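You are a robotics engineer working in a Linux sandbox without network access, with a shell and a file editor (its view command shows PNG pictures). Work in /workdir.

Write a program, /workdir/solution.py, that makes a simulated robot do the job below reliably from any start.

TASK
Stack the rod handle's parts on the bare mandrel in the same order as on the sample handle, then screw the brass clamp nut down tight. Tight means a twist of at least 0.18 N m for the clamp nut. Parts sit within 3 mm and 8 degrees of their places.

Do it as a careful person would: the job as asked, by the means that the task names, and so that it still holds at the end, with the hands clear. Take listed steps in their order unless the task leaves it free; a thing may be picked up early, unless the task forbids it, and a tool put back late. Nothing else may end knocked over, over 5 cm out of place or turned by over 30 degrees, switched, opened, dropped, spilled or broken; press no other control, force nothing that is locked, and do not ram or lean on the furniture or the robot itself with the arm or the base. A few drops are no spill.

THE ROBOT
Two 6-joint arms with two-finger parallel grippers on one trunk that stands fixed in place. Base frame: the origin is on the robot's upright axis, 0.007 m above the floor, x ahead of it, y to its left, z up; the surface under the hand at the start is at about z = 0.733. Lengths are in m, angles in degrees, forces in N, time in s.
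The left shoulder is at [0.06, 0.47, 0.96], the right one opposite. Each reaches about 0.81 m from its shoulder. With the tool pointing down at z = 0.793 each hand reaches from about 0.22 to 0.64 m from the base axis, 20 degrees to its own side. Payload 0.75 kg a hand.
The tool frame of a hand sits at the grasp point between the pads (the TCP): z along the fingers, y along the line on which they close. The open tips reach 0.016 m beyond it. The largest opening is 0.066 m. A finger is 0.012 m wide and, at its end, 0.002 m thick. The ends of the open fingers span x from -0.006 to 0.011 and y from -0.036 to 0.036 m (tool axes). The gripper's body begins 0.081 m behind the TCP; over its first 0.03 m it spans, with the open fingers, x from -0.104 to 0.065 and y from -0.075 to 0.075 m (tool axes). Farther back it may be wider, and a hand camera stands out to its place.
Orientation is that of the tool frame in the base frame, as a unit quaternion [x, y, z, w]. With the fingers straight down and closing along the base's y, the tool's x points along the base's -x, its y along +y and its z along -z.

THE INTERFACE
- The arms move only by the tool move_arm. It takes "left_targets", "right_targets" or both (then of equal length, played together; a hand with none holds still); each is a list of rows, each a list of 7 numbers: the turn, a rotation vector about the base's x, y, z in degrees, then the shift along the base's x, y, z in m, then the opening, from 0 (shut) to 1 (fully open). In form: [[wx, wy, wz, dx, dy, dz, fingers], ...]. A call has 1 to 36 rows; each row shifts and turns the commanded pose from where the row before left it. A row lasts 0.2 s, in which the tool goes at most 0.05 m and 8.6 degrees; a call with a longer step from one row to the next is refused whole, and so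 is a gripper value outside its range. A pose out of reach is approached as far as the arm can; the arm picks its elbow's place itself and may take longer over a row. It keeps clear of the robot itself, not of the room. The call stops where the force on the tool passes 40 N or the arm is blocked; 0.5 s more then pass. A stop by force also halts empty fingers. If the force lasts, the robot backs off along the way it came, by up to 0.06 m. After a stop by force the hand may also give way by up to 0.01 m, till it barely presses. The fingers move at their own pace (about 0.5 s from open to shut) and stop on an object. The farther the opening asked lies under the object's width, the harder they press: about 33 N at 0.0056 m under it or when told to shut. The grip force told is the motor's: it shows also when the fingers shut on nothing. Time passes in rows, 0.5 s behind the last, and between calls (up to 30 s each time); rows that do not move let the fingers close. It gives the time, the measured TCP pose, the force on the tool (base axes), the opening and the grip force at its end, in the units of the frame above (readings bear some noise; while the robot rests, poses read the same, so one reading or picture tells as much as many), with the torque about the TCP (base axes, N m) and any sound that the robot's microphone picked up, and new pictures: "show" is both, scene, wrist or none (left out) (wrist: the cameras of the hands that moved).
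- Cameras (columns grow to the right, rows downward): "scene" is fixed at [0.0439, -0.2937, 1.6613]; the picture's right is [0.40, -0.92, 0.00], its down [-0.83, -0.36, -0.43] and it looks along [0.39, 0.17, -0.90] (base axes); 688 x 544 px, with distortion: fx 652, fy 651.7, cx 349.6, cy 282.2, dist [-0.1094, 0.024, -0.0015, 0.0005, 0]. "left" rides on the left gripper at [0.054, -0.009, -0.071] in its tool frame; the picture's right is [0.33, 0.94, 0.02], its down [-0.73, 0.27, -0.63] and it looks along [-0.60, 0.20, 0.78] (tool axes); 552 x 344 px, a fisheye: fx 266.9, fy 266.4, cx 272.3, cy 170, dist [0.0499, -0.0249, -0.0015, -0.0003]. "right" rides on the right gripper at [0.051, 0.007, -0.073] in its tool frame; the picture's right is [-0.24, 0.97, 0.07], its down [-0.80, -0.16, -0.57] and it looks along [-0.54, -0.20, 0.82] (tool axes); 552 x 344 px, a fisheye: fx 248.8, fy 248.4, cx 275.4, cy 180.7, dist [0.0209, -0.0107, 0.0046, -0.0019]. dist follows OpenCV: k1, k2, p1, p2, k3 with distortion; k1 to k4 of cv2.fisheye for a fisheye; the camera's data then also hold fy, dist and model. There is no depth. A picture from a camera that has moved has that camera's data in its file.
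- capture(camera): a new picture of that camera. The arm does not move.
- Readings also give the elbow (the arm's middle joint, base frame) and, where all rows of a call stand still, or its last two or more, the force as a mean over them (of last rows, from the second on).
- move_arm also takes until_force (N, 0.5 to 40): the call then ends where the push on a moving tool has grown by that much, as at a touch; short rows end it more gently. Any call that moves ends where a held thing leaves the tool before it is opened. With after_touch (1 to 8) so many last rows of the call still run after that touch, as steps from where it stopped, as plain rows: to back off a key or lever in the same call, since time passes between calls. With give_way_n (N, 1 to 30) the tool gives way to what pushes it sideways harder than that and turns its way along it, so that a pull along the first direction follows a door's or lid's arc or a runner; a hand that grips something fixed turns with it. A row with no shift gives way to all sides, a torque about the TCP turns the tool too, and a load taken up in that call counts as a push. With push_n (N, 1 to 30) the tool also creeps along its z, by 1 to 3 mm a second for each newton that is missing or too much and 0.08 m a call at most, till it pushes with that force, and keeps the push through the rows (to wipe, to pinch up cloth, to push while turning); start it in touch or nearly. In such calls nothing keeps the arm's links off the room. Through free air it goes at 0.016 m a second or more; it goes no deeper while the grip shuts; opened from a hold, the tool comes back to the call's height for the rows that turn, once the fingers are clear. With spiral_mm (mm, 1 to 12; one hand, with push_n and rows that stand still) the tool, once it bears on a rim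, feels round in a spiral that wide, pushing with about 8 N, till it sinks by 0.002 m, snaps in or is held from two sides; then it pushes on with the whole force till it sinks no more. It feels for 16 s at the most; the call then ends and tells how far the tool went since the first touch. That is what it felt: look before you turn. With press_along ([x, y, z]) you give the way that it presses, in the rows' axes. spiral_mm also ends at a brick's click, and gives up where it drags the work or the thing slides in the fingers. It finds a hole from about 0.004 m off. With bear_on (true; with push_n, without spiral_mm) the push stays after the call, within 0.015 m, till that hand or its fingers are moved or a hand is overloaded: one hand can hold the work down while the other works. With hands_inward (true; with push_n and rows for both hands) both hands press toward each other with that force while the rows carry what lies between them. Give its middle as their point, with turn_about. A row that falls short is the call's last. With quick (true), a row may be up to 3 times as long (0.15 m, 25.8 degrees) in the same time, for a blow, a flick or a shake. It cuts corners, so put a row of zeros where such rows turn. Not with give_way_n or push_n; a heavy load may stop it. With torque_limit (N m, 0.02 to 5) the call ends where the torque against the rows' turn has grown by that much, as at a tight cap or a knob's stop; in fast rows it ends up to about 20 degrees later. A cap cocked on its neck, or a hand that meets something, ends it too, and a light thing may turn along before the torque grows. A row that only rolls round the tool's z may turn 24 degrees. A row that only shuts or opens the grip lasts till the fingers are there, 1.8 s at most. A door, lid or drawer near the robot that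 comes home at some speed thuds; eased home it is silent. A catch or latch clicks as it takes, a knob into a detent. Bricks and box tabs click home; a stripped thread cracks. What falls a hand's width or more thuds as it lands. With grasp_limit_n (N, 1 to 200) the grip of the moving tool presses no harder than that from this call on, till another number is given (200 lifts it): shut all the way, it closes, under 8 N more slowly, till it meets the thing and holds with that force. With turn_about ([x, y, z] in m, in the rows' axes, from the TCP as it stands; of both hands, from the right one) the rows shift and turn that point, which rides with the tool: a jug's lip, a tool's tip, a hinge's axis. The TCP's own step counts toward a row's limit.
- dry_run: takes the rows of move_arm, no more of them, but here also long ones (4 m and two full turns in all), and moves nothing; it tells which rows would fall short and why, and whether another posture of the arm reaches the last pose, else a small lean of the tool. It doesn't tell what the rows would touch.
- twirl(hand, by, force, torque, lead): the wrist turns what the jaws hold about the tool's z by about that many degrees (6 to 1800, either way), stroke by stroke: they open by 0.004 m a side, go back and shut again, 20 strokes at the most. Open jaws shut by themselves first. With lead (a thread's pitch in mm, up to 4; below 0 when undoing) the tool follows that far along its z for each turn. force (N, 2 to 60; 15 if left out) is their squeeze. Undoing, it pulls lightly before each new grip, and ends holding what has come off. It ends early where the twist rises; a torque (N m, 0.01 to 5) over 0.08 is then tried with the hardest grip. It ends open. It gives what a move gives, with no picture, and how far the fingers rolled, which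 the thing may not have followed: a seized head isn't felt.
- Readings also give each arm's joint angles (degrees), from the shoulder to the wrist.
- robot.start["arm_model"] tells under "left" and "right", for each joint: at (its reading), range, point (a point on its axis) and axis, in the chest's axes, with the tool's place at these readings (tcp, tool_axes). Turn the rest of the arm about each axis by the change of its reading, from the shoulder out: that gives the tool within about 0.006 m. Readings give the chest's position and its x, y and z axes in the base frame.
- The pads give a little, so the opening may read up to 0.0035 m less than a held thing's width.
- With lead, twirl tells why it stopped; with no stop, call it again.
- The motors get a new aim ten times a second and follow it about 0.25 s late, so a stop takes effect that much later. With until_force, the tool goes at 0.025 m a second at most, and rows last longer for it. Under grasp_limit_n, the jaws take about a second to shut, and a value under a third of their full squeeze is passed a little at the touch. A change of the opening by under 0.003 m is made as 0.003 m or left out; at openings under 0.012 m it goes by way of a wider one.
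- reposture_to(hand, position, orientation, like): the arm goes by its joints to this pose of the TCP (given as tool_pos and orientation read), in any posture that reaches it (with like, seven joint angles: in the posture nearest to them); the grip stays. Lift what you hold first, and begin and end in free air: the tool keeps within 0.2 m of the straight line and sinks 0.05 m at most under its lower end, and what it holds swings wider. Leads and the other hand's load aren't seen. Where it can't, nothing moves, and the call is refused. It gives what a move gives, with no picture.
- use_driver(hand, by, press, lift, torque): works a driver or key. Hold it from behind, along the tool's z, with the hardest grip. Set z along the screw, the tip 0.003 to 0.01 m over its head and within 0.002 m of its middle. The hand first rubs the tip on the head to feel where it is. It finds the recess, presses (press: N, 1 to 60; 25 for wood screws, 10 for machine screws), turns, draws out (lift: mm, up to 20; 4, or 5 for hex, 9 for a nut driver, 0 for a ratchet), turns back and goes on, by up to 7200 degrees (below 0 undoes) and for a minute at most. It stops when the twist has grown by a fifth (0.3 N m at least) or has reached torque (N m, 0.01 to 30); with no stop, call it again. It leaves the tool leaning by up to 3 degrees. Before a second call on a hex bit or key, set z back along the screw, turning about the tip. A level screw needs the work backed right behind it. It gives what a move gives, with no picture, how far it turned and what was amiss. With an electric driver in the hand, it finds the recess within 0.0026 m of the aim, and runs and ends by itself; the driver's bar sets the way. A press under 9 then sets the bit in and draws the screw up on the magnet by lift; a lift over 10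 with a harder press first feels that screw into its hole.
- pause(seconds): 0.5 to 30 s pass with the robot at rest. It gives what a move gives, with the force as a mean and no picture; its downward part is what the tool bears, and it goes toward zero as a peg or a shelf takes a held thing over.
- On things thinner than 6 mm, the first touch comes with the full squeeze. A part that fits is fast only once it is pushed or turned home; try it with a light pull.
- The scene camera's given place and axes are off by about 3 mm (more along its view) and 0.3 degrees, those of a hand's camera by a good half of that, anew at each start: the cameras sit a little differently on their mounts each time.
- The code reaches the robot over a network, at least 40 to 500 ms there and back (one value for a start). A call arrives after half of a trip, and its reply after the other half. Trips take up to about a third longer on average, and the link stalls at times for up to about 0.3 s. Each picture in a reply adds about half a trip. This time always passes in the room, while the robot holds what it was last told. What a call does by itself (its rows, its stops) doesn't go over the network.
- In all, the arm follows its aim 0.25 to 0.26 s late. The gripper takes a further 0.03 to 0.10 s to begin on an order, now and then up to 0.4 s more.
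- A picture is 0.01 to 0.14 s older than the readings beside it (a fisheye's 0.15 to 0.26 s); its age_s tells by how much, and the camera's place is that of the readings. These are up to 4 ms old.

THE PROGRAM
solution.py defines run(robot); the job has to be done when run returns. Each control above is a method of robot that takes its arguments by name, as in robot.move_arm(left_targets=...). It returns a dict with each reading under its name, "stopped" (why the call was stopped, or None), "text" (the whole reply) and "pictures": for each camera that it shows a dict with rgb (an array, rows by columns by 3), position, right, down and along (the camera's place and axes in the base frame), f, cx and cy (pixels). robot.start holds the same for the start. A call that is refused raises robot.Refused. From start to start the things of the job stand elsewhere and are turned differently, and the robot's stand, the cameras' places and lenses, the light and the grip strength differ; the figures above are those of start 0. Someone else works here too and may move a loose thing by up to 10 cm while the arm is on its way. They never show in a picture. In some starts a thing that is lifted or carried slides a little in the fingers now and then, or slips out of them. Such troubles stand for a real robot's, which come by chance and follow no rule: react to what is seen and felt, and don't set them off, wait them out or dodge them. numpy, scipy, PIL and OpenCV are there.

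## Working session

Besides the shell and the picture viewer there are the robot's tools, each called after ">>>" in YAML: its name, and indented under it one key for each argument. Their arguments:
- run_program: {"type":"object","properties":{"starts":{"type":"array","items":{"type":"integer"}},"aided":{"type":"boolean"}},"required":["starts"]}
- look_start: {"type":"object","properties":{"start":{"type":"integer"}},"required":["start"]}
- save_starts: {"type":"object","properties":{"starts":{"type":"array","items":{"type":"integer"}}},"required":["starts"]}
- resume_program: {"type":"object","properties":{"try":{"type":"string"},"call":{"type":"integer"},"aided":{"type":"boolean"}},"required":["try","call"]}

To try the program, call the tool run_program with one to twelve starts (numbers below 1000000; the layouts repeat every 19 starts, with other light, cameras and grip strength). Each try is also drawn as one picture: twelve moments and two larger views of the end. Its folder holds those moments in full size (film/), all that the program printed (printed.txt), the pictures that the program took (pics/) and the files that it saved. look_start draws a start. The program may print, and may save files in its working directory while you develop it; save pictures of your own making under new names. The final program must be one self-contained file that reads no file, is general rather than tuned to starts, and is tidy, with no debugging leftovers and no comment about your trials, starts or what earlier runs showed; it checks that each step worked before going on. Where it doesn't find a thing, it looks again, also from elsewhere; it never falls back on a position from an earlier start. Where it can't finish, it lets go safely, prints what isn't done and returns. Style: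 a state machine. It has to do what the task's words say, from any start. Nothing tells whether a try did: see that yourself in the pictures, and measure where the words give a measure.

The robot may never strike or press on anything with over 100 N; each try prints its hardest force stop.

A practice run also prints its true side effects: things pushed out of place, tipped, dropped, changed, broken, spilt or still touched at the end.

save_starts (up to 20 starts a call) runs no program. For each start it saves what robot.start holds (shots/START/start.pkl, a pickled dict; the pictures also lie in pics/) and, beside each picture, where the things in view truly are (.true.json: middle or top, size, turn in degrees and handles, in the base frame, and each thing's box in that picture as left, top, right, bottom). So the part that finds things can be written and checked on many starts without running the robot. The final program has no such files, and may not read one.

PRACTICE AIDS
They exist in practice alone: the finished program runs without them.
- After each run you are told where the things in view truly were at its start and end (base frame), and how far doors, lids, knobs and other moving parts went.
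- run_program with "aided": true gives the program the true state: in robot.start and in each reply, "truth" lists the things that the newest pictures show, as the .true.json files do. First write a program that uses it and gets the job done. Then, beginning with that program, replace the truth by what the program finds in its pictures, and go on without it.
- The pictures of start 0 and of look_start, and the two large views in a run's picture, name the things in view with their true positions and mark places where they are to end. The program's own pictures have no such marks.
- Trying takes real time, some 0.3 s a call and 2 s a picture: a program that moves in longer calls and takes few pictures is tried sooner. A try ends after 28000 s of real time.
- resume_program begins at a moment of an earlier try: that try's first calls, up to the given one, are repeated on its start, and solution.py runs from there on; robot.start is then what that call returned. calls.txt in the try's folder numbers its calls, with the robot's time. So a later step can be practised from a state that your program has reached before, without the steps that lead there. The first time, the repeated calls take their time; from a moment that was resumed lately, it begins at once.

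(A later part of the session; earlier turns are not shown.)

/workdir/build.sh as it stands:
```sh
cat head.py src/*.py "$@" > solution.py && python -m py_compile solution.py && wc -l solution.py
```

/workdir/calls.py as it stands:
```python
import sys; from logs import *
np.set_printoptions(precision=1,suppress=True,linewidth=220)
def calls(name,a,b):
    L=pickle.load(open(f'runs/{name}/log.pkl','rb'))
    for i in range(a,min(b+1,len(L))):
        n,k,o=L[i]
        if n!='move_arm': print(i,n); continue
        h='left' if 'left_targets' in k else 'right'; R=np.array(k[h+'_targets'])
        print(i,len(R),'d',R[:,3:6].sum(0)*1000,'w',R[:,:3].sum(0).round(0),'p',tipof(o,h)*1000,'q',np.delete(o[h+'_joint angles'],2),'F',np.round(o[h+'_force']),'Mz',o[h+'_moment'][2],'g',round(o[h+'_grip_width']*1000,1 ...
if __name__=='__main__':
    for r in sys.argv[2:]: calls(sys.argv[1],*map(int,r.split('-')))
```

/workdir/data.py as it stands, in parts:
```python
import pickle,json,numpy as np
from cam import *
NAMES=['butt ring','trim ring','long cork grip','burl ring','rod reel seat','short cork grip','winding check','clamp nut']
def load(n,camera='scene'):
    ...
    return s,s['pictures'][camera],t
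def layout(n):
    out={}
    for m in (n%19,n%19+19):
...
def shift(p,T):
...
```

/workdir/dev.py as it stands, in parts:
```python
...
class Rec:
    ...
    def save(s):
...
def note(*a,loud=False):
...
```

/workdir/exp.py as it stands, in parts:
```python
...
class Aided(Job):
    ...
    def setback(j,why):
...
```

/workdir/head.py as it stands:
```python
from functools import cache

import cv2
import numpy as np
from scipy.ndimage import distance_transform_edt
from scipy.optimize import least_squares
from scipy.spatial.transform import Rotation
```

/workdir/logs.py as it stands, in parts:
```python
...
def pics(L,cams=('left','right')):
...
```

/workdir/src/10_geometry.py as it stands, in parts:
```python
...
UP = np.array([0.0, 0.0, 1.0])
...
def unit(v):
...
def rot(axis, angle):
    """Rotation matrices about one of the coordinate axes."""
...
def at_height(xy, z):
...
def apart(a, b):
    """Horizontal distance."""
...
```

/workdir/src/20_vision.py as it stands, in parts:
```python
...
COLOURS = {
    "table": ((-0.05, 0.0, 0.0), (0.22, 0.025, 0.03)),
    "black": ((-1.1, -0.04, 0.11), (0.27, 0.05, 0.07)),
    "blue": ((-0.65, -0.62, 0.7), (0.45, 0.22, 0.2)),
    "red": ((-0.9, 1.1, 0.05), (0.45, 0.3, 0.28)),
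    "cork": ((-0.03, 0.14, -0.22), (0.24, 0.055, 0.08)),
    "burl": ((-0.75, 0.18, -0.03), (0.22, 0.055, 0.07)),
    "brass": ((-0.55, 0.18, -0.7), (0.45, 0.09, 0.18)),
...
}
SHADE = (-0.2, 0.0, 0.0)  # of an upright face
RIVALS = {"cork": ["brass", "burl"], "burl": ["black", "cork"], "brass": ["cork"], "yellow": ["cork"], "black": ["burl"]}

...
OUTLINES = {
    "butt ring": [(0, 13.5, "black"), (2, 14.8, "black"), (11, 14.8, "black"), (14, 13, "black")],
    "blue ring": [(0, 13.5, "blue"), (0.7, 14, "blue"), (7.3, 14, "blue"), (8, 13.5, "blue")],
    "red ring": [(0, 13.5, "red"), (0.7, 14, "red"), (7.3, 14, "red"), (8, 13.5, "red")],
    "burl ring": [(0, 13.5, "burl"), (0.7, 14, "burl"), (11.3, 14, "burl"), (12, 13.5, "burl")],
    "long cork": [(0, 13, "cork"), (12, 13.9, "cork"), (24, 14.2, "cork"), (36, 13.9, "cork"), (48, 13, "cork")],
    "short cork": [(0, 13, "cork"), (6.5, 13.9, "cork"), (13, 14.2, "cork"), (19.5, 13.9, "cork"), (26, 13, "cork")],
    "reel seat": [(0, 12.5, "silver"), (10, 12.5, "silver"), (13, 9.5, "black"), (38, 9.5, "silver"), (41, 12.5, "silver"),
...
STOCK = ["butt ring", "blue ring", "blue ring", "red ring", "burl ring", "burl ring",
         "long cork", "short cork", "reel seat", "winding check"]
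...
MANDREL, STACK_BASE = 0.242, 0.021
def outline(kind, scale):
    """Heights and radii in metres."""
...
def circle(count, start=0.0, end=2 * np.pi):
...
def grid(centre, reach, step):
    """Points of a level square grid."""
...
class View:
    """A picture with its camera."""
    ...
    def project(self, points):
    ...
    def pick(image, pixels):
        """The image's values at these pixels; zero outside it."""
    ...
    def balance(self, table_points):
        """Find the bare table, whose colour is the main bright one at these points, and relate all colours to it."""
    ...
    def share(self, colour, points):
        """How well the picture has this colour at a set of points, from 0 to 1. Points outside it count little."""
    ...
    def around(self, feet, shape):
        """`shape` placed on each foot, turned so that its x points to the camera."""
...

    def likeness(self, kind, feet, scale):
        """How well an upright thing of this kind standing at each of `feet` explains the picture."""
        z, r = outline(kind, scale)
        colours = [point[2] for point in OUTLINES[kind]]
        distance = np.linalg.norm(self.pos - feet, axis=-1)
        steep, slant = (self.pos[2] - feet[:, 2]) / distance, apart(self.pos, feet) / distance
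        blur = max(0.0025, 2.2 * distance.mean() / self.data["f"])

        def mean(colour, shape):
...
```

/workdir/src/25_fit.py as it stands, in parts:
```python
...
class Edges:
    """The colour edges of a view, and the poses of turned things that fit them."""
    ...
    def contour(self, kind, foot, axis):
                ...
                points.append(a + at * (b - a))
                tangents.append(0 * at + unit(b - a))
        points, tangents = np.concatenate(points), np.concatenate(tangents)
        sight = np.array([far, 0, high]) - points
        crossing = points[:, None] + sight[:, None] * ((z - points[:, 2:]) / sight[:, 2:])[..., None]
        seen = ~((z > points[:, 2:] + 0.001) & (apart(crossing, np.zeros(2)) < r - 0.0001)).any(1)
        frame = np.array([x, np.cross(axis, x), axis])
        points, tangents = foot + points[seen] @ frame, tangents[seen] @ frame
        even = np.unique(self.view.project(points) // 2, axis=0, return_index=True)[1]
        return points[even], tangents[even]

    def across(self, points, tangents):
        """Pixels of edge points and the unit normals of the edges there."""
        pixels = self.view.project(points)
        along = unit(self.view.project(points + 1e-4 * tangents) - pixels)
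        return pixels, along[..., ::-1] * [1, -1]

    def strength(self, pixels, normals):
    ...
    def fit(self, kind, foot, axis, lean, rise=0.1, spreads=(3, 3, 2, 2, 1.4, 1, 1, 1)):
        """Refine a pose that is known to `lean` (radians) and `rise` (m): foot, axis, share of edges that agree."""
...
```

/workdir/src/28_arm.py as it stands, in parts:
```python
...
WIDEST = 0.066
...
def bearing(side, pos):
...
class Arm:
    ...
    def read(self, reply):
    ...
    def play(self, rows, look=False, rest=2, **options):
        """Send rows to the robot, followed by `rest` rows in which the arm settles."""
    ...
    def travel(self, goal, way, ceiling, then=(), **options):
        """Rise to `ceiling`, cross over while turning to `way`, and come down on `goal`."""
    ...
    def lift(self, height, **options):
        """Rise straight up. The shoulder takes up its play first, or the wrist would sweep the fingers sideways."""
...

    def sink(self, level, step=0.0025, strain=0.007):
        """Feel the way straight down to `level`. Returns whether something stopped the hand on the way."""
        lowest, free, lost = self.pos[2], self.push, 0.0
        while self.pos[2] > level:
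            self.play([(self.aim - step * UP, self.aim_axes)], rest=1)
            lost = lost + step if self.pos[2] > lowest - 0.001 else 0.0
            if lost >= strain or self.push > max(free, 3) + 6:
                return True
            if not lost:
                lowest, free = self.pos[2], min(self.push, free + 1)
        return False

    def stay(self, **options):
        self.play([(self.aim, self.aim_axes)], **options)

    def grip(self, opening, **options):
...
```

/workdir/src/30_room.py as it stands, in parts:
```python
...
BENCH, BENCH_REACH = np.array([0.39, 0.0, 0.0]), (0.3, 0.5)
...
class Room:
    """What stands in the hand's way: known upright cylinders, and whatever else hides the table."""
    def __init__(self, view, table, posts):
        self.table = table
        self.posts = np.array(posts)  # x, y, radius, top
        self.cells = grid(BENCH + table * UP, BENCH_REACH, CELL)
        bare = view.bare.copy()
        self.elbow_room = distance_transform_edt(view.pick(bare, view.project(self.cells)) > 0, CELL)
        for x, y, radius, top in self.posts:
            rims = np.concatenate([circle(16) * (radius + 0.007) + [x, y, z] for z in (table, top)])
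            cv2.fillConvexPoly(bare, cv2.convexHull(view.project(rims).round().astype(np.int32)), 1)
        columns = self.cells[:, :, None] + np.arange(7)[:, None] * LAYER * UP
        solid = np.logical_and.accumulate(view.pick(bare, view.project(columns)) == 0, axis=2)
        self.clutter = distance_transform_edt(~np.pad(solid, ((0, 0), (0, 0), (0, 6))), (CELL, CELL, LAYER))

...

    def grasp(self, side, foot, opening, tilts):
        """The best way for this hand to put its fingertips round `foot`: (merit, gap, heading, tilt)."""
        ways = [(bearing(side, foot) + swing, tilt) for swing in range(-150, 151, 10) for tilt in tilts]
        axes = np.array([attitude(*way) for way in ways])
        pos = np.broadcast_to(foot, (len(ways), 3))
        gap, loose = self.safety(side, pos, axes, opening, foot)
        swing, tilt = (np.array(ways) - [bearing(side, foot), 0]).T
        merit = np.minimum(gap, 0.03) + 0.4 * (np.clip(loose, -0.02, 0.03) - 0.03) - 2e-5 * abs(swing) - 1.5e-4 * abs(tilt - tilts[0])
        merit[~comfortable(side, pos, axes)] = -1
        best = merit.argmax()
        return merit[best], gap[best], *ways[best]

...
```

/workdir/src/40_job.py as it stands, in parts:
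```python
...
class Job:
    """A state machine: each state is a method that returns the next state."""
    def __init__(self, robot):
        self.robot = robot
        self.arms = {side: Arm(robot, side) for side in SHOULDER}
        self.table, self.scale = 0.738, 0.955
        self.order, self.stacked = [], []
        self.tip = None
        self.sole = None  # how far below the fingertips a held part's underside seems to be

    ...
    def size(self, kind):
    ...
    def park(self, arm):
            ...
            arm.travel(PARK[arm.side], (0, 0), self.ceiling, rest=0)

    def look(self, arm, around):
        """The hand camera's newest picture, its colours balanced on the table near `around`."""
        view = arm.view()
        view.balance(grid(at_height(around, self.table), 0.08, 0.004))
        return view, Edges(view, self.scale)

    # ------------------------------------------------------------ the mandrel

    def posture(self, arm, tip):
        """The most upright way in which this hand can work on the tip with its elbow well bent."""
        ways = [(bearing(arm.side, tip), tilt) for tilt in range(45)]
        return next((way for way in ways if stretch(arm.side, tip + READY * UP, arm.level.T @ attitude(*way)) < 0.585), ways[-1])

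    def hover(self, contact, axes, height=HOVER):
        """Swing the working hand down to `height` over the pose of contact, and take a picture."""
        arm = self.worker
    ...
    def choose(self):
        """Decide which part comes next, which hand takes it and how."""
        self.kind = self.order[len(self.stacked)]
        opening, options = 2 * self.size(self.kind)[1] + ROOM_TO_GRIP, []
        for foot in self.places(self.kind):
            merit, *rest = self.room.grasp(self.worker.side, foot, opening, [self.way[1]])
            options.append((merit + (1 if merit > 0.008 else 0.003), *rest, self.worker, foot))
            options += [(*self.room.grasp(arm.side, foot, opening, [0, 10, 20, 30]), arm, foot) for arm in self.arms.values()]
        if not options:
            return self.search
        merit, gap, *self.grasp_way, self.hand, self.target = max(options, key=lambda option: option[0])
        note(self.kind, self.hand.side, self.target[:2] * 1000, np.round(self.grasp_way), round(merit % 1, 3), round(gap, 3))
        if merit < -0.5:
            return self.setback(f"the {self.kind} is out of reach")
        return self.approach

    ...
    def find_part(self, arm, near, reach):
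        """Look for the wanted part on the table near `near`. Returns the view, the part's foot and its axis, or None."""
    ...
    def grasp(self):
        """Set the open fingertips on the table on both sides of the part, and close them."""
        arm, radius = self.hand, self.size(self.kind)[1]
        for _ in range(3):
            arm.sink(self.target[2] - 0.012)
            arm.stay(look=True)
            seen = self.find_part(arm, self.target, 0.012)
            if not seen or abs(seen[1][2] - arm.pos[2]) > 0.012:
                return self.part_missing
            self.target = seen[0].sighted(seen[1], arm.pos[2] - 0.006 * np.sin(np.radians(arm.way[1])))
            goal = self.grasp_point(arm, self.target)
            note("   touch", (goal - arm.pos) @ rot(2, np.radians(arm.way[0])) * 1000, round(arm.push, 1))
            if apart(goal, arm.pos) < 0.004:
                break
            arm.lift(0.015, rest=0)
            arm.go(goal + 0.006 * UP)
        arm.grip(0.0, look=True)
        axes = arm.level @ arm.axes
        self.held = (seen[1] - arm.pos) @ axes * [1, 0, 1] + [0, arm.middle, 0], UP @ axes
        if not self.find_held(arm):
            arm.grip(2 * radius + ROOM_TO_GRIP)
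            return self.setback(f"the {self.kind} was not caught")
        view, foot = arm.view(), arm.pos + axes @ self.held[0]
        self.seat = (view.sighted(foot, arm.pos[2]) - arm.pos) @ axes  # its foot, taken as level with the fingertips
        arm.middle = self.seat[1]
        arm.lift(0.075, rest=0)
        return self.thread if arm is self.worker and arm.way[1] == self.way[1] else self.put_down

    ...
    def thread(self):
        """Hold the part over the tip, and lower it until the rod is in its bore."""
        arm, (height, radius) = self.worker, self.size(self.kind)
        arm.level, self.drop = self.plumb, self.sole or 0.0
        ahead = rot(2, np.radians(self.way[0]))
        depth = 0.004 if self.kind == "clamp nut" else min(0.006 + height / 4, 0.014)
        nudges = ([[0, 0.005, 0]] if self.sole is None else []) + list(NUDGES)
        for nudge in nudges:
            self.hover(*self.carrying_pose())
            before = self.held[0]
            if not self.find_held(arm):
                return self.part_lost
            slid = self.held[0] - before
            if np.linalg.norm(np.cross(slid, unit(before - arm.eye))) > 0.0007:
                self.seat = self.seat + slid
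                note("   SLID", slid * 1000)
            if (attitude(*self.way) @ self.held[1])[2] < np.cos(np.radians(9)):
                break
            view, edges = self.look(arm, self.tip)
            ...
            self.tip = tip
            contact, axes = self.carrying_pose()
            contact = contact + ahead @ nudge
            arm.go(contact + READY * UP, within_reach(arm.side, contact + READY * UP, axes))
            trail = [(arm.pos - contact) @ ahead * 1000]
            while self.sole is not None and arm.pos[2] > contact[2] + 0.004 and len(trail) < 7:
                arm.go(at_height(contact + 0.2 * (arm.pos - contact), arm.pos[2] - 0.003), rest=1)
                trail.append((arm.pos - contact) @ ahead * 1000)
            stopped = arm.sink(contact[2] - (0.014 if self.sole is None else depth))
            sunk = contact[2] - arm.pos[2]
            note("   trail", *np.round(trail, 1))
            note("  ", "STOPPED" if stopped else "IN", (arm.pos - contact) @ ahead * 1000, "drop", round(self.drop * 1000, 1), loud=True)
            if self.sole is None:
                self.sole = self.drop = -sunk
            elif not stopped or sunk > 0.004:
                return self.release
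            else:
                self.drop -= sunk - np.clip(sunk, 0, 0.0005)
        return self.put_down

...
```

View /workdir/v/a.png

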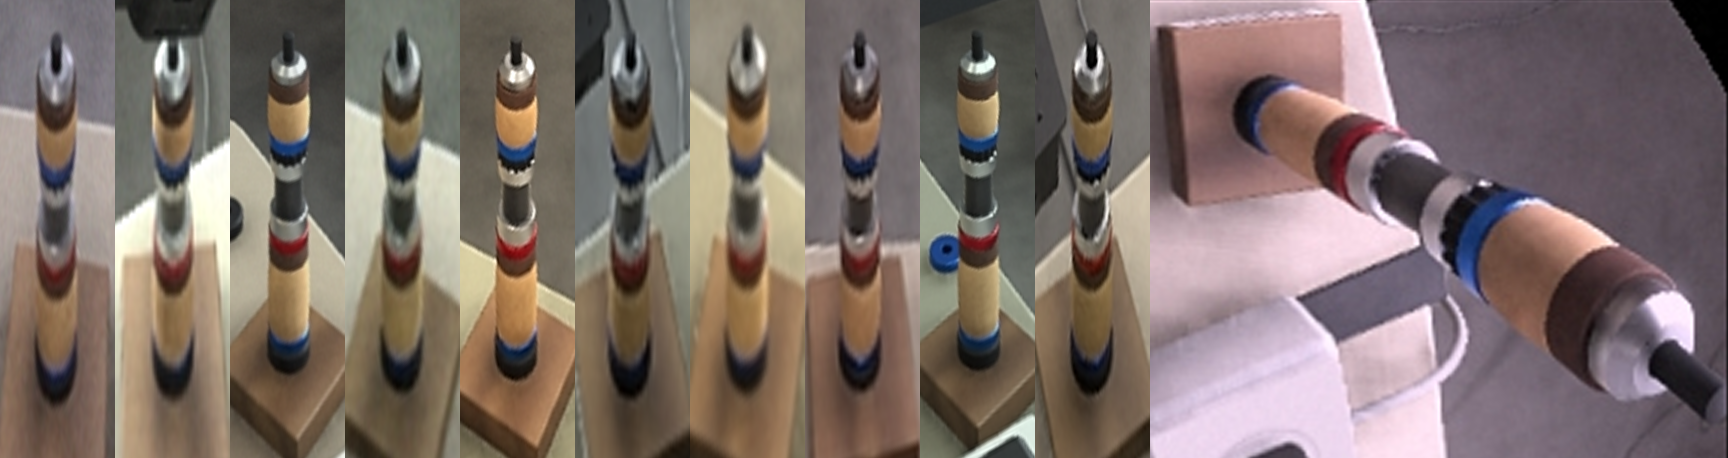

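```bash
cd /workdir && cat > src/22_sample.py <<'E'


# ---------------------------------------------------------------- the sample handle


def stacking_misfit(view, feet, axes):
    """For handles on `feet` along `axes` (scaled like them): how badly each kind of part fits each 2 mm of height."""
    levels = np.arange(-9, sum(OUTLINES[kind][-1][0] for kind in STOCK), 2) / 1000 + STACK_BASE
    skin = view.around(feet, circle(3, -1.1, 1.1) * 0.0125)[:, None] + levels[:, None, None] * axes[:, None, None]
    tones = view.pick(view.tones, view.project(skin))

    def misfit(colours):
        off = [(tones - np.float32(COLOURS[c][0]) - SHADE) / (np.float32(COLOURS[c][1]) + SHADE_SPREAD) for c in colours]
        return np.log1p(np.square(off).sum(-1).min(0) / 4).mean(-1)

    base = misfit(["wood"])[:, :5].sum(1, keepdims=True) / len(levels)
    return {kind: misfit({point[2] for point in OUTLINES[kind]})[:, 5:] + base for kind in set(STOCK)}


def best_orders(misfit):
    """Each handle's mean misfit under the order of parts that suits it best, and that order for the best handle."""
    sums = {kind: np.cumsum(np.pad(table, ((0, 0), (1, 0))), 1) / table.shape[1] for kind, table in misfit.items()}

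    def lowest(parts, kind):
        """The misfit of the top `parts` of the stack with `kind` as the lowest of them, and the parts above it."""
        start = -1 - sum(OUTLINES[part][-1][0] for part in parts) // 2
        rest = parts[:parts.index(kind)] + parts[parts.index(kind) + 1:]
        return sums[kind][:, start + OUTLINES[kind][-1][0] // 2] - sums[kind][:, start] + least(rest), rest

    @cache
    def least(parts):
        return np.min([lowest(parts, kind)[0] for kind in set(parts)], 0) if parts else 0.0

    parts, order = tuple(STOCK), []
    costs = least(parts)
    while parts:
        order.append(min(parts, key=lambda kind: lowest(parts, kind)[0][costs.argmin()]))
        parts = lowest(parts, order[-1])[1]
    return costs, order


def find_sample(view, feet, scale):
    """Where among `feet` a handle stands on a wooden block, or None."""
    def wood(feet, count, radius):
        return view.share("wood", view.around(feet, (circle(count, -2.4, 2.4) * radius + STACK_BASE * UP) * scale))

    feet = feet.reshape(-1, 3)
    feet = feet[wood(feet, 6, 0.025) > 0.3]
    if not len(feet):
        return None
    block = wood(feet, 16, 0.032) - wood(feet, 16, 0.05)
    likeliest = np.argsort(-block)[:300]
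    costs = best_orders(stacking_misfit(view, feet[likeliest], scale * UP[None]))[0] - block[likeliest]
    return feet[likeliest][costs.argmin()]


def read_handle(view, foot, scale):
    """How badly the handle near `foot` is explained, and its parts from the bottom up."""
    random = np.random.default_rng(0)
    ahead = unit(at_height(foot - view.pos, 0.0))
    moves = np.array([np.cross(UP, ahead), UP])
    best = np.zeros((1, 4))
    for spread in (1.0, 0.35, 0.2, 0.1):
        tried = best[random.integers(len(best), size=1200)] + random.normal(size=(1200, 4)) * spread * (0.016, 0.014, 0.06, 0.08)
        costs, order = best_orders(stacking_misfit(view, foot + tried[:, :2] @ moves, scale * UP + tried[:, 2:] @ moves))
        best = tried[np.argsort(costs)[:30]]
    return float(costs.min()), order
E
python - <<'E'
s=open('src/20_vision.py').read()
s=s.replace("SHADE = (-0.2, 0.0, 0.0)  # of an upright face","SHADE, SHADE_SPREAD = np.float32([(-0.2, 0, 0), (0.1, 0.03, 0.03)])  # what an upright face adds to these")
s=s.replace('''    def likeness(self''','''    def cover(self, mask, foot, radius, height):
        """Mark an upright cylinder's pixels in `mask`."""
        rims = np.concatenate([foot + circle(16) * radius + z * UP for z in (0, height)])
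        cv2.fillConvexPoly(mask, cv2.convexHull(self.project(rims).round().astype(np.int32)), 1)

    def likeness(self''')
open('src/20_vision.py','w').write(s)

s=open('src/25_fit.py').read()
s=s.replace('''        even = np.unique(self.view.project(points) // 2, axis=0, return_index=True)[1]
''','''        pixels = self.view.project(points)
        inside = ((pixels > 1) & (pixels < np.array(self.view.rgb.shape[1::-1]) - 2)).all(1, keepdims=True)
        even = np.unique(pixels // 2 * inside, axis=0, return_index=True)[1]
''')
open('src/25_fit.py','w').write(s)

s=open('src/30_room.py').read()
i=s.index("            rims = np.concatenate"); j=s.index("        columns =")
s=s[:i]+"            view.cover(bare, np.array([x, y, table]), radius + 0.009, top - table)\n"+s[j:]
s=s.replace('''    def grasp(self, side, foot, opening, tilts):
        """The best way for this hand to put its fingertips round `foot`: (merit, gap, heading, tilt)."""''','''    def grasp(self, side, foot, opening, tilts, short=0.0):
        """The best way for this hand to bring its fingertips to `foot`, or `short` of it: (merit, gap, heading, tilt)."""''')
s=s.replace("pos = np.broadcast_to(foot, (len(ways), 3))","pos = foot - short * rot(2, np.radians(ways)[:, 0])[..., 0]")
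open('src/30_room.py','w').write(s)

s=open('src/28_arm.py').read()
i=s.index("    def sink(self"); j=s.index("    def stay(self")
s=s[:i]+'''    def sink(self, level, strain=0.016, step=0.002):
        """Feel the way straight down to `level`. Where something stops the hand, ease off and return True."""
        lowest, free, lost = self.pos[2], min(self.push, 5), 0.0
        while self.pos[2] > level:
            self.play([(self.aim - step * UP, self.aim_axes)], rest=1)
            lost = lost + step if self.pos[2] > lowest - 0.001 else 0.0
            if lost >= strain or self.push > max(free, 3) + (4 if lost else 8):
                self.play([(self.aim + (lost + 0.003) * UP, self.aim_axes)], look=True)
                return True
            if not lost:
                lowest, free = self.pos[2], min(self.push, free + 1)
        self.stay(look=True)
        return False

'''+s[j:]
open('src/28_arm.py','w').write(s)

s=open('src/40_job.py').read()
s=s.replace('''            arm.sink(self.target[2] - 0.012)
            arm.stay(look=True)
            seen = self.find_part(arm, self.target, 0.012)
''','''            seen = arm.sink(self.target[2] - 0.015) and self.find_part(arm, self.target, 0.012)
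''')
s=s.replace("arm.grip(0.0, look=True)","arm.grip(0.0, look=True, grasp_limit_n=60)")
s=s.replace("(0.014 if self.sole is None else depth))","(0.014 if self.sole is None else depth), 0.009)")
s=s.replace('''            elif not stopped or sunk > 0.004:
                return self.release
            else:
''','''            elif not stopped:
                return self.release
            else:
''')
s=s.replace('''        arm.stay(look=True)
        before = self.held
''','''        before = self.held
''')
s=s.replace('''        self.tip = None
        self.sole''','''        self.sightings, self.misses = [], []  # (score, kind, foot) of parts seen; places where the wanted one was not
        self.setbacks = 0
        self.sample = self.stand = self.tip = None
        self.sole''',1)
s=s.replace('''    # ------------------------------------------------------------ the mandrel
''','''    def setback(self, reason):
        """Begin again from a fresh look at the table, unless too much has gone wrong."""
        self.setbacks += 1
        print("Setback:", reason)
        return self.survey if self.setbacks < 12 else self.finish

    # ------------------------------------------------------------ looking over the table

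    def fixtures(self):
        """The stand and the sample as upright cylinders: (foot, radius, height)."""
        stack = STACK_BASE * self.scale + sum(self.size(kind)[0] for kind in self.stacked)
        return [(self.stand, 0.05, 0.021), (self.stand, 0.016, stack), (self.stand, 0.007, 0.245),
                (self.sample, 0.046, 0.021), (self.sample, 0.02, 0.245)]

    def take_stock(self, view, feet):
        """Note the parts that a view shows among `feet`, and forget those whose place it shows empty."""
        taken = np.zeros_like(view.bare)
        for cylinder in self.fixtures():
            view.cover(taken, *cylinder)

        def within(mask, kind, foot):
            return view.pick(mask, view.project(foot + outline(kind, self.scale)[0][[0, -1]].mean() * UP)) > 0

        left = Counter(STOCK + ["clamp nut", "bottle"]) - Counter(self.stacked)
        found = [(score, kind, foot) for kind in left for score, foot in view.search(kind, feet, self.scale, 0.15)
                 if not within(taken, kind, foot)]
        found += [(0.97 * score, kind, foot) for score, kind, foot in self.sightings
                  if left[kind] and not within(view.bare, kind, foot) and all(k != kind or apart(f, foot) > 0.02 for _, k, f in found)]
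        self.sightings, self.things = sorted(found, key=lambda sighting: -sighting[0]), []
        for score, kind, foot in self.sightings:
            if left[kind] and score > 0.25 and not any(apart(foot, f) < 0.02 for _, f in self.things):
                left[kind] -= 1
                self.things.append((kind, foot))
        cylinders = self.fixtures() + [(foot, *((0.036, 0.215) if kind == "bottle" else self.size(kind)[::-1])) for kind, foot in self.things]
        self.room = Room(self.scene, self.table, [(*foot[:2], radius, self.table + height) for foot, radius, height in cylinders])

    def survey(self):
        """Move both arms aside and look the table over."""
        for arm in self.arms.values():
            self.park(arm)
        view = self.scene = View(self.robot.capture(camera="scene")["pictures"]["scene"])
        view.balance(grid(BENCH + self.table * UP, (0.15, 0.25), 0.01))
        feet = grid(BENCH + self.table * UP, BENCH_REACH, 0.002)
        stands = view.search("stand", feet[::2, ::2], self.scale, 0.2)
        self.sample = find_sample(view, feet, self.scale)
        if not stands or self.sample is None:
            return self.setback("the stand or the sample is not in sight")
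        self.stand = stands[0][1]
        self.take_stock(view, feet)
        if self.tip is None or apart(self.tip, self.stand) > 0.04:
            return self.inspect_mandrel
        return self.choose if self.order else self.read_sample

    def places(self, kind):
        """Where a part of this kind most likely stands."""
        odds = [(score + 0.3 * any(k == kind and f is foot for k, f in self.things) - 0.55 * sum(apart(foot, miss) < 0.015 for miss in self.misses), foot)
                for score, seen, foot in self.sightings if seen == kind]
        return [foot for score, foot in odds if score > max(0.3, max(s for s, _ in odds) - 0.15)]

    def search(self):
        """Look for the wanted part with the hand cameras."""
        for x, y in ((0.3, 0.0), (0.3, 0.2), (0.3, -0.2), (0.48, 0.15), (0.48, -0.15), (0.4, -0.38), (0.4, 0.38)):
            arm, spot = self.arms["left" if y > 0 else "right"], np.array([x, y, self.table])
            for other in self.arms.values():
                self.park(other)
            arm.travel(at_height(spot, self.ceiling), (bearing(arm.side, spot), 0), self.ceiling, look=True)
            self.take_stock(self.look(arm, spot)[0], grid(spot, 0.2, 0.002))
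            if self.places(self.kind):
                self.park(arm)
                return self.choose
        self.misses = []
        return self.setback(f"the {self.kind} is not in sight")

    def read_sample(self):
        """Look at the sample handle from the side, to learn the order of its parts."""
        level, short = self.sample + 0.17 * UP, 0.085 + 0.01 * (self.setbacks % 3)
        merit, _, *way, arm = max(((*self.room.grasp(arm.side, level, WIDEST, [38], short), arm) for arm in self.arms.values()),
                                  key=lambda option: option[0])
        arm.opening = WIDEST
        arm.travel(level - rot(2, np.radians(way[0])) @ [short, 0, 0], way, self.ceiling, look=True)
        misfit, order = read_handle(self.look(arm, self.sample)[0], self.sample, self.scale)
        note("sample", self.sample * 1000, round(merit, 3), round(misfit, 2), order)
        if misfit > 0.9:
            return self.setback("the sample is hard to read")
        self.order = order + ["clamp nut"]
        return self.survey

    def part_missing(self):
        self.misses.append(self.chosen)
        self.hand.lift(0.07, rest=0)
        return self.setback(f"the {self.kind} is not where it was")

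    def part_lost(self):
        return self.setback(f"the {self.kind} has slipped")

    def finish(self):
        for arm in self.arms.values():
            self.park(arm)

    # ------------------------------------------------------------ the mandrel
''')
s=s.replace('''        note(self.kind, self.hand.side''','''        self.chosen = self.target
        note(self.kind, self.hand.side''')
s=s.replace('''        arm.middle = self.seat[1]
''','''        arm.middle = self.seat[1]
        self.sightings, self.misses = [s for s in self.sightings if apart(s[2], self.chosen) > 0.02], []
''')
open('src/40_job.py','w').write(s)
E
sed -i '1i from collections import Counter' head.py
cat > t.py <<'E'
from data import *; from lib import *; from logs import *; import time
KIND={'butt ring':'butt ring','long cork grip':'long cork','short cork grip':'short cork','burl ring':'burl ring','rod reel seat':'reel seat','winding check':'winding check','clamp nut':'clamp nut','water bottle':'bottle'}
class Fake:
    def __init__(s,start,p): s.start=start; s.p=p
    def capture(s,camera): return {'pictures':{'scene':s.p}}
out=[]
for n in range(39):
    s,p,T=load(n); t=[x for x in T if x['name']=='sample rod handle']
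    if t:
        v=View(p); v.balance(grid(BENCH+0.738*UP,(0.15,0.25),0.01)); r=find_sample(v,grid(BENCH+0.738*UP,BENCH_REACH,0.002),0.955)
        out.append(f"{n}:{None if r is None else round(apart(r,t[0]['centre'])*1000)}")
print(*out)
for n in ('014_start2','014_start8','014_start10','016_start0','019_start1'):
    L=pickle.load(open(f'runs/{n}/log.pkl','rb')); p=pics(L,('scene',))[0][2]
    if p['rgb'].ndim<3: p['rgb']=cv2.imdecode(p['rgb'],1)
    j=Job(Fake(L[0][2],p)); j.park=lambda a:0; t0=time.time(); j.survey(); T=layout(int(n[9:])); o=[]
    for k,f in j.things+[('stand',j.stand)]:
        t=min(T,key=lambda t:apart(t['centre'],f)); sc=[s for s,kk,ff in j.sightings if ff is f]
        o.append(f"{k[:4]} {sc and round(sc[0],2)} {apart(t['centre'],f)*1000:.0f}"+('' if KIND.get(t['name'],k)==k else '!'+t['name']))
    print(n,round(time.time()-t0,1),'; '.join(o))
E
python t.py
```

```text
0:3 1:3 2:10 3:12 4:6 5:2 6:5 7:13 8:3 9:9 11:6 12:12 13:5 14:8 15:4 16:7 17:3 18:1 19:6 20:4 21:29 22:106 23:10 24:11 25:9 26:10 27:3 28:5 30:3 31:6 32:5 33:5 34:9 35:14 36:7 37:6 38:6
014_start2 2.4 burl 0.93 7; red  0.92 9; blue 0.92 6; burl 0.9 6; blue 0.84 7; clam 0.73 7; long 0.69 7; reel 0.68 7; bott 0.58 6; butt 0.56 11; wind 0.56 9; shor 0.55 10; stan [] 6
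014_start8 2.4 blue 0.95 2; red  0.95 3; burl 0.94 3; butt 0.93 4; burl 0.93 3; blue 0.91 3; shor 0.9 2!long cork grip; clam 0.85 4; bott 0.81 3; wind 0.79 2; reel 0.69 4; long 0.5 12!short cork grip; stan [] 3
014_start10 2.1 burl 0.93 7; blue 0.91 7; burl 0.91 7; red  0.9 6; butt 0.85 7; blue 0.83 8; reel 0.83 6; long 0.81 7; clam 0.78 9; shor 0.73 7; bott 0.69 16; wind 0.68 6; stan [] 68
016_start0 2.5 red  0.92 5; blue 0.92 5; butt 0.91 6; blue 0.91 5; burl 0.88 5; clam 0.87 5; burl 0.86 5; wind 0.72 7; bott 0.72 16; reel 0.7 4; shor 0.69 12!long cork grip; long 0.51 6!short cork grip; stan [] 13
019_start1 3.2 butt 0.93 9; burl 0.93 8; red  0.92 8; burl 0.92 9; blue 0.89 7; blue 0.86 8; wind 0.84 9; reel 0.81 7; bott 0.81 10; clam 0.79 8; shor 0.73 16!long cork grip; long 0.51 5!short cork grip; stan [] 13
```

```bash
cd /workdir && cat > t2.py <<'E'
from data import *; from lib import *; import lib
import sys
V=[]
for n in range(39):
    s,p,T=load(n); p=dict(p); d=shift(p,T); p['cx']+=d[0]; p['cy']+=d[1]; v=View(p); v.balance(grid(BENCH+0.738*UP,(0.15,0.25),0.01))
    for t in T:
        if 'cork' in t['name']:
            f=at_height(t['centre'],t['foot_top_z'][0]); sc=t['size'][2]/(0.048 if 'long' in t['name'] else 0.026)
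            if v.share('cork',f+circle(8)*0.009+t['size'][2]*UP)>0.6: V.append((n,v,t['name'][:-5],f,sc))
for z in (0.006,0.016,0.03,0.042):
    X=np.concatenate([v.pick(v.tones,v.project(v.around(f[None],circle(3,-.9,.9)*0.0135*sc+z*UP)))[0] for n,v,k,f,sc in V if k=='long cork'])
    print(z,np.percentile(X,[10,50,90],0).T.round(2).tolist())
def test():
    bad=[]; good=[]
    for n,v,k,f,sc in V:
        v.maps={}; r={kk:(v.search(kk,grid(f,0.03,0.002),0.955,0.01) or [(0,0)])[0][0] for kk in ('long cork','short cork')}
        good.append(r[k]); bad.append(2*r[k]-sum(r.values()))
    for k in ('long cork','short cork'):
        m=np.array([x[2]==k for x in V]); print(k,m.sum(),'score',np.percentile(np.array(good)[m],[5,50]).round(2),'margin',np.sort(np.array(bad)[m])[[0,1,2,4,8,14]].round(2))
test()
COLOURS['dull cork']=((-0.33,0.15,-0.2),(0.24,0.06,0.09)); RIVALS['dull cork']=['brass']
for k in ('long cork','short cork'): OUTLINES[k]=[(z,r,'dull cork') for z,r,c in OUTLINES[k][:-1]]+OUTLINES[k][-1:]
test()
E
python t2.py
```

```text
0.006 [[-0.8, -0.53, -0.28], [0.06, 0.11, 0.17], [-0.22, -0.14, -0.07]]
0.016 [[-0.73, -0.52, -0.28], [0.09, 0.16, 0.2], [-0.28, -0.22, -0.13]]
0.03 [[-0.67, -0.42, -0.15], [0.12, 0.17, 0.22], [-0.32, -0.26, -0.17]]
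0.042 [[-0.5, -0.3, -0.04], [0.12, 0.16, 0.22], [-0.33, -0.26, -0.18]]
long cork 37 score [0.53 0.76] margin [-0.19 -0.17 -0.05 -0.02  0.03  0.07]
short cork 35 score [0.55 0.7 ] margin [0.06 0.06 0.08 0.12 0.14 0.15]
long cork 37 score [0.67 0.88] margin [-0.18 -0.09  0.02  0.15  0.21  0.28]
short cork 35 score [0.63 0.82] margin [-0.03  0.01  0.01  0.05  0.1   0.13]
```

```bash
cd /workdir && python - <<'E'
s=open('src/20_vision.py').read()
s=s.replace('''    "burl": ((-0.75''','''    "dull cork": ((-0.4, 0.15, -0.21), (0.24, 0.055, 0.08)),
    "burl": ((-0.75''')
s=s.replace('RIVALS = {"cork": ["brass", "burl"],','RIVALS = {"cork": ["brass", "burl"], "dull cork": ["brass"],')
s=s.replace('[(0, 13, "cork"), (12, 13.9, "cork"), (24, 14.2, "cork"), (36, 13.9, "cork"),','[(0, 13, "dull cork"), (12, 13.9, "dull cork"), (24, 14.2, "dull cork"), (36, 13.9, "dull cork"),')
s=s.replace('[(0, 13, "cork"), (6.5, 13.9, "cork"), (13, 14.2, "cork"), (19.5, 13.9, "cork"),','[(0, 13, "dull cork"), (6.5, 13.9, "dull cork"), (13, 14.2, "dull cork"), (19.5, 13.9, "dull cork"),')
open('src/20_vision.py','w').write(s)
s=open('src/40_job.py').read()
s=s.replace("self.stand = stands[0][1]",'self.stand = Edges(view, self.scale).fit("stand", stands[0][1], UP, lean=1e-3, rise=1e-4, spreads=(4, 3, 2, 1))[0]')
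open('src/40_job.py','w').write(s)
E
python t.py | tail -5 | sed 's/; [a-z ]* 0.[0-9]* [0-9]*\b\([^!]\)/\1/g'
cat > exp.py <<'E'
ORDER=['butt ring','blue ring','long cork','burl ring','red ring','reel seat','blue ring','short cork','burl ring','winding check','clamp nut']
class Aided(Job):
    def read_sample(j):
        Job.read_sample(j); note('order',j.order==ORDER,loud=True); j.order=ORDER; return j.survey
    def screw(j):
        note('nut at',len(j.robot.log)-1,loud=True)
def run(robot):
    global R
    R=Rec(robot); j=Aided(R); state=j.survey; j.setbacks=7
    try:
        while state: state=state()
    except Halted as e: note('HALTED',state.__name__,e,loud=True)
    finally: R.save(); pickle.dump({k:v for k,v in vars(j).items() if k not in('robot','arms','room','worker','hand','scene')}|{'arm':{k:v for k,v in vars(j.worker).items() if k not in('robot','reply')}},open('job.pkl','wb'))
E
sed -i 's/round(self.drop \* 1000, 1), loud=True)/round(self.drop * 1000, 1))/' src/40_job.py; sh build.sh dev.py exp.py
```

```text
014_start2 2.6 burl 0.93 7; blue 0.92 6; blue 0.84 7; clam 0.73 7; shor 0.63 11; butt 0.56 11; stan [] 6
014_start8 2.6 blue 0.95 2; burl 0.94 3; burl 0.93 32!long cork grip; clam 0.85 4; wind 0.79 2; long 0.65 11!short cork grip; stan [] 2
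014_start10 2.0 burl 0.93 7; blue 0.91 7; red  0.9 6; butt 0.85 7; reel 0.83 6; bott 0.69 16; stan [] 68
016_start0 2.5 red  0.92 5; butt 0.91 6; long 0.89 4; clam 0.87 5; shor 0.85 4; bott 0.72 16; stan [] 8
019_start1 3.1 butt 0.93 9; red  0.92 8; long 0.91 8; shor 0.87 8; wind 0.84 9; bott 0.81 10; stan [] 10
1153 solution.py
```

>>> run_program:
  starts: [0,1,8]
  aided: true

```text
start 0: the program ran to its end; ended at 86 s after 30 calls; force stops 0; side effects: none; picture: runs/020_start0/film.png
truly, at the start (base frame, m): mandrel stand middle [0.412, -0.026, 0.845], turned -83.0 degrees; butt ring middle [0.222, -0.181, 0.739], turned -4.0 degrees; trim ring middle [0.259, 0.012, 0.737], turned 38.0 degrees; long cork grip middle [0.342, -0.15, 0.755], turned -107.0 degrees; burl ring middle [0.437, -0.159, 0.738], turned 164.0 degrees; trim ring middle [0.332, -0.299, 0.737], turned 5.0 degrees; rod reel seat middle [0.389, -0.217, 0.761], turned 69.0 degrees; trim ring middle [0.331, -0.247, 0.737], turned -32.0 degrees; short cork grip middle [0.28, 0.068, 0.745], turned 4.0 degrees; burl ring middle [0.269, 0.115, 0.738], turned 107.0 degrees; winding check middle [0.323, 0.004, 0.737], turned -147.0 degrees; clamp nut middle [0.312, -0.053, 0.74], turned -22.0 degrees; sample rod handle middle [0.409, 0.091, 0.847], turned -101.0 degrees; lid middle [0.541, -0.097, 0.943], turned -94.0 degrees; water bottle middle [0.541, -0.097, 0.839], turned -94.0 degrees; spooler plug middle [0.579, 0.016, 0.795], turned -96.0 degrees
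truly, at the end (base frame, m): mandrel stand middle [0.412, -0.026, 0.845], turned -83.0 degrees; butt ring middle [0.211, -0.394, 0.739], turned -53.0 degrees; trim ring middle [0.259, 0.012, 0.737], turned 38.0 degrees; long cork grip middle [0.342, -0.15, 0.755], turned -107.0 degrees; burl ring middle [0.437, -0.159, 0.738], turned 164.0 degrees; trim ring middle [0.332, -0.299, 0.737], turned 5.0 degrees; rod reel seat middle [0.389, -0.217, 0.761], turned 69.0 degrees; trim ring middle [0.331, -0.247, 0.737], turned -32.0 degrees; short cork grip middle [0.28, 0.068, 0.745], turned 4.0 degrees; burl ring middle [0.269, 0.115, 0.738], turned 107.0 degrees; winding check middle [0.323, 0.004, 0.737], turned -147.0 degrees; clamp nut middle [0.312, -0.053, 0.74], turned -22.0 degrees; power switch middle [0.54, -0.562, 0.835], turned to 12.0 degrees (shut -12.0, open 12.0); jog button middle [0.541, -0.561, 0.809], slid to -0.0 (shut 0.0, open 0.004); speed dial middle [0.572, -0.572, 0.834], turned to 0.0 degrees (shut 0.0, open 240.0); soaking tub middle [0.538, -0.231, 0.768], turned -96.0 degrees
truly, parts that move: power switch turns from -12 (shut) to 12 (open) degrees: 12 at the start, 12 to 12 on the way, 12 at the end; jog button slides from 0 (shut) to 4 (open) mm: -0 at the start, -0 to -0 on the way, -0 at the end; speed dial turns from 0 (shut) to 240 (open) degrees: 0 at the start, 0 to 0 on the way, 0 at the end; run switch turns from -22 (shut) to 22 (open) degrees: -22 at the start, -22 to -22 on the way, -22 at the end
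12 order False
30 HALTED put_down stopped in row 17 (right hand): the held thing left the tool; the commanded pose is now the measured one

start 1: the program ran to its end; ended at 427 s after 226 calls; force stops 0; side effects: none; picture: runs/020_start1/film.png
truly, at the start (base frame, m): mandrel stand middle [0.495, -0.032, 0.851], turned -100.0 degrees; butt ring middle [0.403, -0.186, 0.745], turned 86.0 degrees; trim ring middle [0.416, 0.036, 0.743], turned -79.0 degrees; long cork grip middle [0.374, -0.03, 0.761], turned -119.0 degrees; burl ring middle [0.414, -0.073, 0.744], turned -5.0 degrees; trim ring middle [0.399, -0.286, 0.743], turned -75.0 degrees; rod reel seat middle [0.453, -0.29, 0.767], turned -1.0 degrees; trim ring middle [0.452, -0.131, 0.743], turned 85.0 degrees; short cork grip middle [0.48, 0.049, 0.751], turned -9.0 degrees; burl ring middle [0.457, -0.187, 0.744], turned -167.0 degrees; winding check middle [0.524, -0.181, 0.744], turned -33.0 degrees; clamp nut middle [0.346, -0.112, 0.746], turned -76.0 degrees; sample rod handle middle [0.531, 0.113, 0.853], turned -87.0 degrees; lid middle [0.608, -0.029, 0.949], turned -99.0 degrees; water bottle middle [0.608, -0.029, 0.845], turned -99.0 degrees; power switch middle [0.686, -0.524, 0.841], turned to 12.0 degrees (shut -12.0, open 12.0)
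truly, at the end (base frame, m): mandrel stand middle [0.495, -0.031, 0.851], turned -100.0 degrees; butt ring middle [0.496, -0.032, 0.766], turned -45.0 degrees; trim ring middle [0.355, -0.48, 0.743], turned -174.0 degrees; long cork grip middle [0.374, -0.03, 0.761], turned -119.0 degrees; burl ring middle [0.414, -0.073, 0.744], turned -5.0 degrees; trim ring middle [0.399, -0.286, 0.743], turned -75.0 degrees; rod reel seat middle [0.453, -0.29, 0.767], turned -1.0 degrees; trim ring middle [0.452, -0.125, 0.743], turned 71.0 degrees; short cork grip middle [0.48, 0.049, 0.751], turned -9.0 degrees; burl ring middle [0.457, -0.187, 0.744], turned -167.0 degrees; winding check middle [0.524, -0.181, 0.744], turned -33.0 degrees; clamp nut middle [0.346, -0.112, 0.746], turned -76.0 degrees
truly, parts that move: power switch turns from -12 (shut) to 12 (open) degrees: 12 at the start, 12 to 12 on the way, 12 at the end; jog button slides from 0 (shut) to 4 (open) mm: -0 at the start, -0 to -0 on the way, -0 at the end; speed dial turns from 0 (shut) to 240 (open) degrees: 0 at the start, 0 to 0 on the way, 0 at the end; motor shaft turns from 0 (shut) to 360 (open) degrees: -0 at the start, -0 to -0 on the way, -0 at the end
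12 order True
Setback: the blue ring is not where it was
Setback: the blue ring was not caught
Setback: the blue ring is not where it was
Setback: the blue ring was not caught
Setback: the blue ring is not where it was

start 8: the program ran to its end; ended at 706 s after 340 calls; force stops 0; side effects: none; picture: runs/020_start8/film.png
truly, at the start (base frame, m): mandrel stand middle [0.395, 0.076, 0.85], turned 86.0 degrees; butt ring middle [0.476, -0.077, 0.744], turned 31.0 degrees; trim ring middle [0.314, 0.173, 0.741], turned -132.0 degrees; long cork grip middle [0.324, -0.087, 0.76], turned 26.0 degrees; burl ring middle [0.394, -0.083, 0.743], turned 105.0 degrees; trim ring middle [0.455, -0.21, 0.741], turned 130.0 degrees; rod reel seat middle [0.455, 0.022, 0.766], turned 110.0 degrees; trim ring middle [0.412, -0.107, 0.741], turned 105.0 degrees; short cork grip middle [0.289, 0.217, 0.75], turned -99.0 degrees; burl ring middle [0.295, -0.055, 0.743], turned -173.0 degrees; winding check middle [0.279, 0.123, 0.742], turned -84.0 degrees; clamp nut middle [0.285, 0.02, 0.745], turned 179.0 degrees; lid middle [0.51, 0.066, 0.948], turned -77.0 degrees; sample rod handle middle [0.449, 0.203, 0.852], turned -104.0 degrees; water bottle middle [0.51, 0.066, 0.844], turned -77.0 degrees; spooler plug middle [0.582, 0.156, 0.8], turned -89.0 degrees
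truly, at the end (base frame, m): mandrel stand middle [0.395, 0.076, 0.85], turned 86.0 degrees; butt ring middle [0.395, 0.076, 0.765], turned -172.0 degrees; trim ring middle [0.395, 0.076, 0.775], turned 74.0 degrees; long cork grip middle [0.395, 0.076, 0.801], turned -17.0 degrees; burl ring middle [0.394, -0.083, 0.743], turned 105.0 degrees; trim ring middle [0.395, 0.075, 0.838], turned -130.0 degrees; rod reel seat middle [0.455, 0.022, 0.766], turned 110.0 degrees; trim ring middle [0.412, -0.107, 0.741], turned 105.0 degrees; short cork grip middle [0.289, 0.217, 0.75], turned -99.0 degrees; burl ring middle [0.395, 0.076, 0.829], turned -179.0 degrees; winding check middle [0.279, 0.123, 0.742], turned -84.0 degrees; clamp nut middle [0.285, 0.02, 0.745], turned 179.0 degrees; take-up spool middle [0.568, -0.613, 0.822], turned -19.0 degrees; motor shaft middle [0.583, -0.569, 0.822], turned to -0.0 degrees (shut 0.0, open 360.0)
truly, parts that move: motor shaft turns from 0 (shut) to 360 (open) degrees: -0 at the start, -0 to -0 on the way, -0 at the end; jog button slides from 0 (shut) to 4 (open) mm: -0 at the start, -0 to -0 on the way, -0 at the end; power switch turns from -12 (shut) to 12 (open) degrees: 12 at the start, 12 to 12 on the way, 12 at the end
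12 order False
Setback: the butt ring is not where it was
Setback: the reel seat is not where it was
Setback: the reel seat is not where it was
Setback: the reel seat is not where it was
Setback: the reel seat is not where it was
```

```bash
cd /workdir && tail -n +3 runs/020_start0/notes.txt; python calls.py 020_start0 28-30; grep -v "part \[" runs/020_start8/notes.txt | grep -v "held\|trail" | cut -c1-230 | tail -n +3; tail -12 runs/020_start8/notes.txt
```

```text
12 sample [414.   92.  733.6] 0.03 0.46 ['short cork', 'burl ring', 'butt ring', 'blue ring', 'blue ring', 'long cork', 'burl ring', 'red ring', 'winding check', 'reel seat']
12 order False
14 butt ring right [ 227.6 -178.5] [160.  30.] 0.01 0.03
15    part [ -8.9   7.8 -80. ] [ 0.7 -2.3] 0.87 0.81
16    part [  5.2  -0.6 -34.4] [ 0.6 -1.9] 0.83 0.72
22    part [ 3.5 -0.4 -6.6] [-4.  -0.9] 0.71 0.49
22    touch [-4.9 -0.3 -3. ] 6.0
27    part [ 0.9  2.  -5.8] [-4.1 -1.4] 0.76 0.43
27    touch [-0.6 -1.7 -3. ] 5.4
28    held [ 0.1 -0.8 10. ] [-0.  -1.5] 0.72 0.0243
29    put down [ 270. -400.] [118.  30.]
30 HALTED put_down stopped in row 17 (right hand): the held thing left the tool; the commanded pose is now the measured one
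28 3 d [0. 0. 0.] w [0. 0. 0.] p [ 222.8 -174.8  749.9] q [  41.5   32.8  115.2   39.1   56.1 -148.7] F [0. 1. 1.] Mz -0.05 g 24.3 
29 4 d [ 4.   3.6 83.9] w [ 1. -1. -0.] p [ 222.7 -176.7  821.7] q [  41.4   21.8  115.1   35.1   65.2 -140.8] F [-1.  1. -4.] Mz -0.12 g 24.3 
30 21 d [  40.  -233.3  -45.7] w [ -6.   5. -41.] p [ 269.9 -400.4  904.6] q [  -6.8   -3.1  130.5   26.4   78.8 -135.9] F [-1. -0. -1.] Mz -0.07 g 0.0 stopped in row 17 (right hand): the held thing left the tool heard: thud, thud
12 sample [452.  204.  732.4] 0.03 0.5 ['long cork', 'burl ring', 'short cork', 'blue ring', 'red ring', 'burl ring', 'winding check', 'reel seat', 'butt ring', 'blue ring']
12 order False
14 butt ring right [479.4 -78.8] [-37.   0.] 0.015 0.037
26    touch [0.7 1.6 0. ] 3.9
28    put down [350. -20.] [27.  0.]
45 butt ring left [349.  -14.7] [-89.   0.] 0.014 0.03
50 butt ring right [400.  -25.5] [-97.   0.] 0.007 0.022
62    touch [-0.2  0.8  0. ] 6.4
64    put down [270.  60.] [-32.   0.]
82 butt ring left [268.4  66.7] [-33.   0.] 0.012 0.029
93    touch [ 3.  -1.2  0. ] 5.4
96    tip [-0.2  0.1 -0. ] [ 0.   0.1 -0. ] False hover 55
104    STOPPED [-0.3 -0.   1. ] drop 0.0
105    tip [-1.  -0.1 -0. ] [ 0.2  0.1 -0. ] False hover 55
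112    STOPPED [-1.4  0.5  0.2] drop 1.0
113    tip [ 0.8 -0.2  0. ] [-0.6  0.3 -0. ] False hover 54
125    IN [  0.2   0.3 -11.5] drop 1.2
129 blue ring left [315.3 172.1] [101.   0.] 0.017 0.031
140    touch [-0.4 -0.9  0. ] 4.3
143    tip [ 0.   0.6 -0. ] [-0.1  0.1 -0. ] False hover 54
154    IN [-0.2  0.3 -9.6] drop 1.0
158 long cork right [325.6 -88.6] [125.   0.] 0.014 0.033
169    touch [-1.3 -2.1  0. ] 10.0
171    put down [350. -20.] [27.  0.]
188 long cork left [348.6 -16.3] [-109.    0.] 0.015 0.028
199    touch [0.3 1.8 0. ] 5.2
202    tip [-0.4 -0.4  0. ] [-0.2  0.2  0. ] False hover 57
215    IN [  0.   -0.2 -14.6] drop 1.0
219 burl ring left [296.5 -56.8] [-56.   0.] 0.017 0.044
231    touch [-0.1 -0.6  0. ] 6.0
234    tip [ 0.6  0.1 -0. ] [0.  0.1 0. ] False hover 58
244    IN [-0.7 -0.1 -9.5] drop 1.0
248 red ring right [ 456.5 -212.9] [73.  0.] 0.025 0.077
258    touch [-2.   0.7  0. ] 3.9
260    put down [330. -40.] [118.   0.]
276 red ring left [330.9 -37. ] [-82.   0.] 0.02 0.043
291    touch [-2.4 -0.4  0. ] 6.2
294    tip [-0.2  0.1 -0. ] [-0.1  0.2 -0. ] False hover 58
301    STOPPED [-0.7 -0.2 -1.3] drop 1.0
302    tip [-0.8 -0.2 -0. ] [-0.1 -0.1 -0. ] False hover 54
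313    IN [ -0.7  -0.5 -10.3] drop 0.2
317 reel seat right [456.6  19.6] [101.  30.] 0.983 0.002
329 reel seat left [594.1 169.3] [-79.  20.] 0.007 0.031
333 reel seat left [612. 162.] [-59.  30.] 0.006 0.032
337 reel seat left [552.9 222.9] [-107.   20.] 0.005 0.033
313    held [1.  0.  1.9] [ 0.2 -0.9] 0.86 0.0246
317 reel seat right [456.6  19.6] [101.  30.] 0.983 0.002
318    part [  -3.2    6.2 -133.3] [1.2 1.3] 0.83 0.33
319    part [  4.3 -12.7 -73.2] [1.1 1.3] 0.62 0.52
326    part [ -5.9 -12.6  -7.3] [-6.6  1.7] 0.28 0.24
329 reel seat left [594.1 169.3] [-79.  20.] 0.007 0.031
330    part [   2.1  -22.8 -108.3] [-0.2  1.4] 0.17 0.23
330    part [ -14.4  -24.2 -107. ] [-2.1 -1.5] 0.18 0.2
333 reel seat left [612. 162.] [-59.  30.] 0.006 0.032
334    part [  38.7  -70.8 -192.3] [-1.3 -0.9] 0.23 0.05
337 reel seat left [552.9 222.9] [-107.   20.] 0.005 0.033
338    part [   4.3   10.3 -130.5] [-1.3  0.5] 0.3 0.43
```

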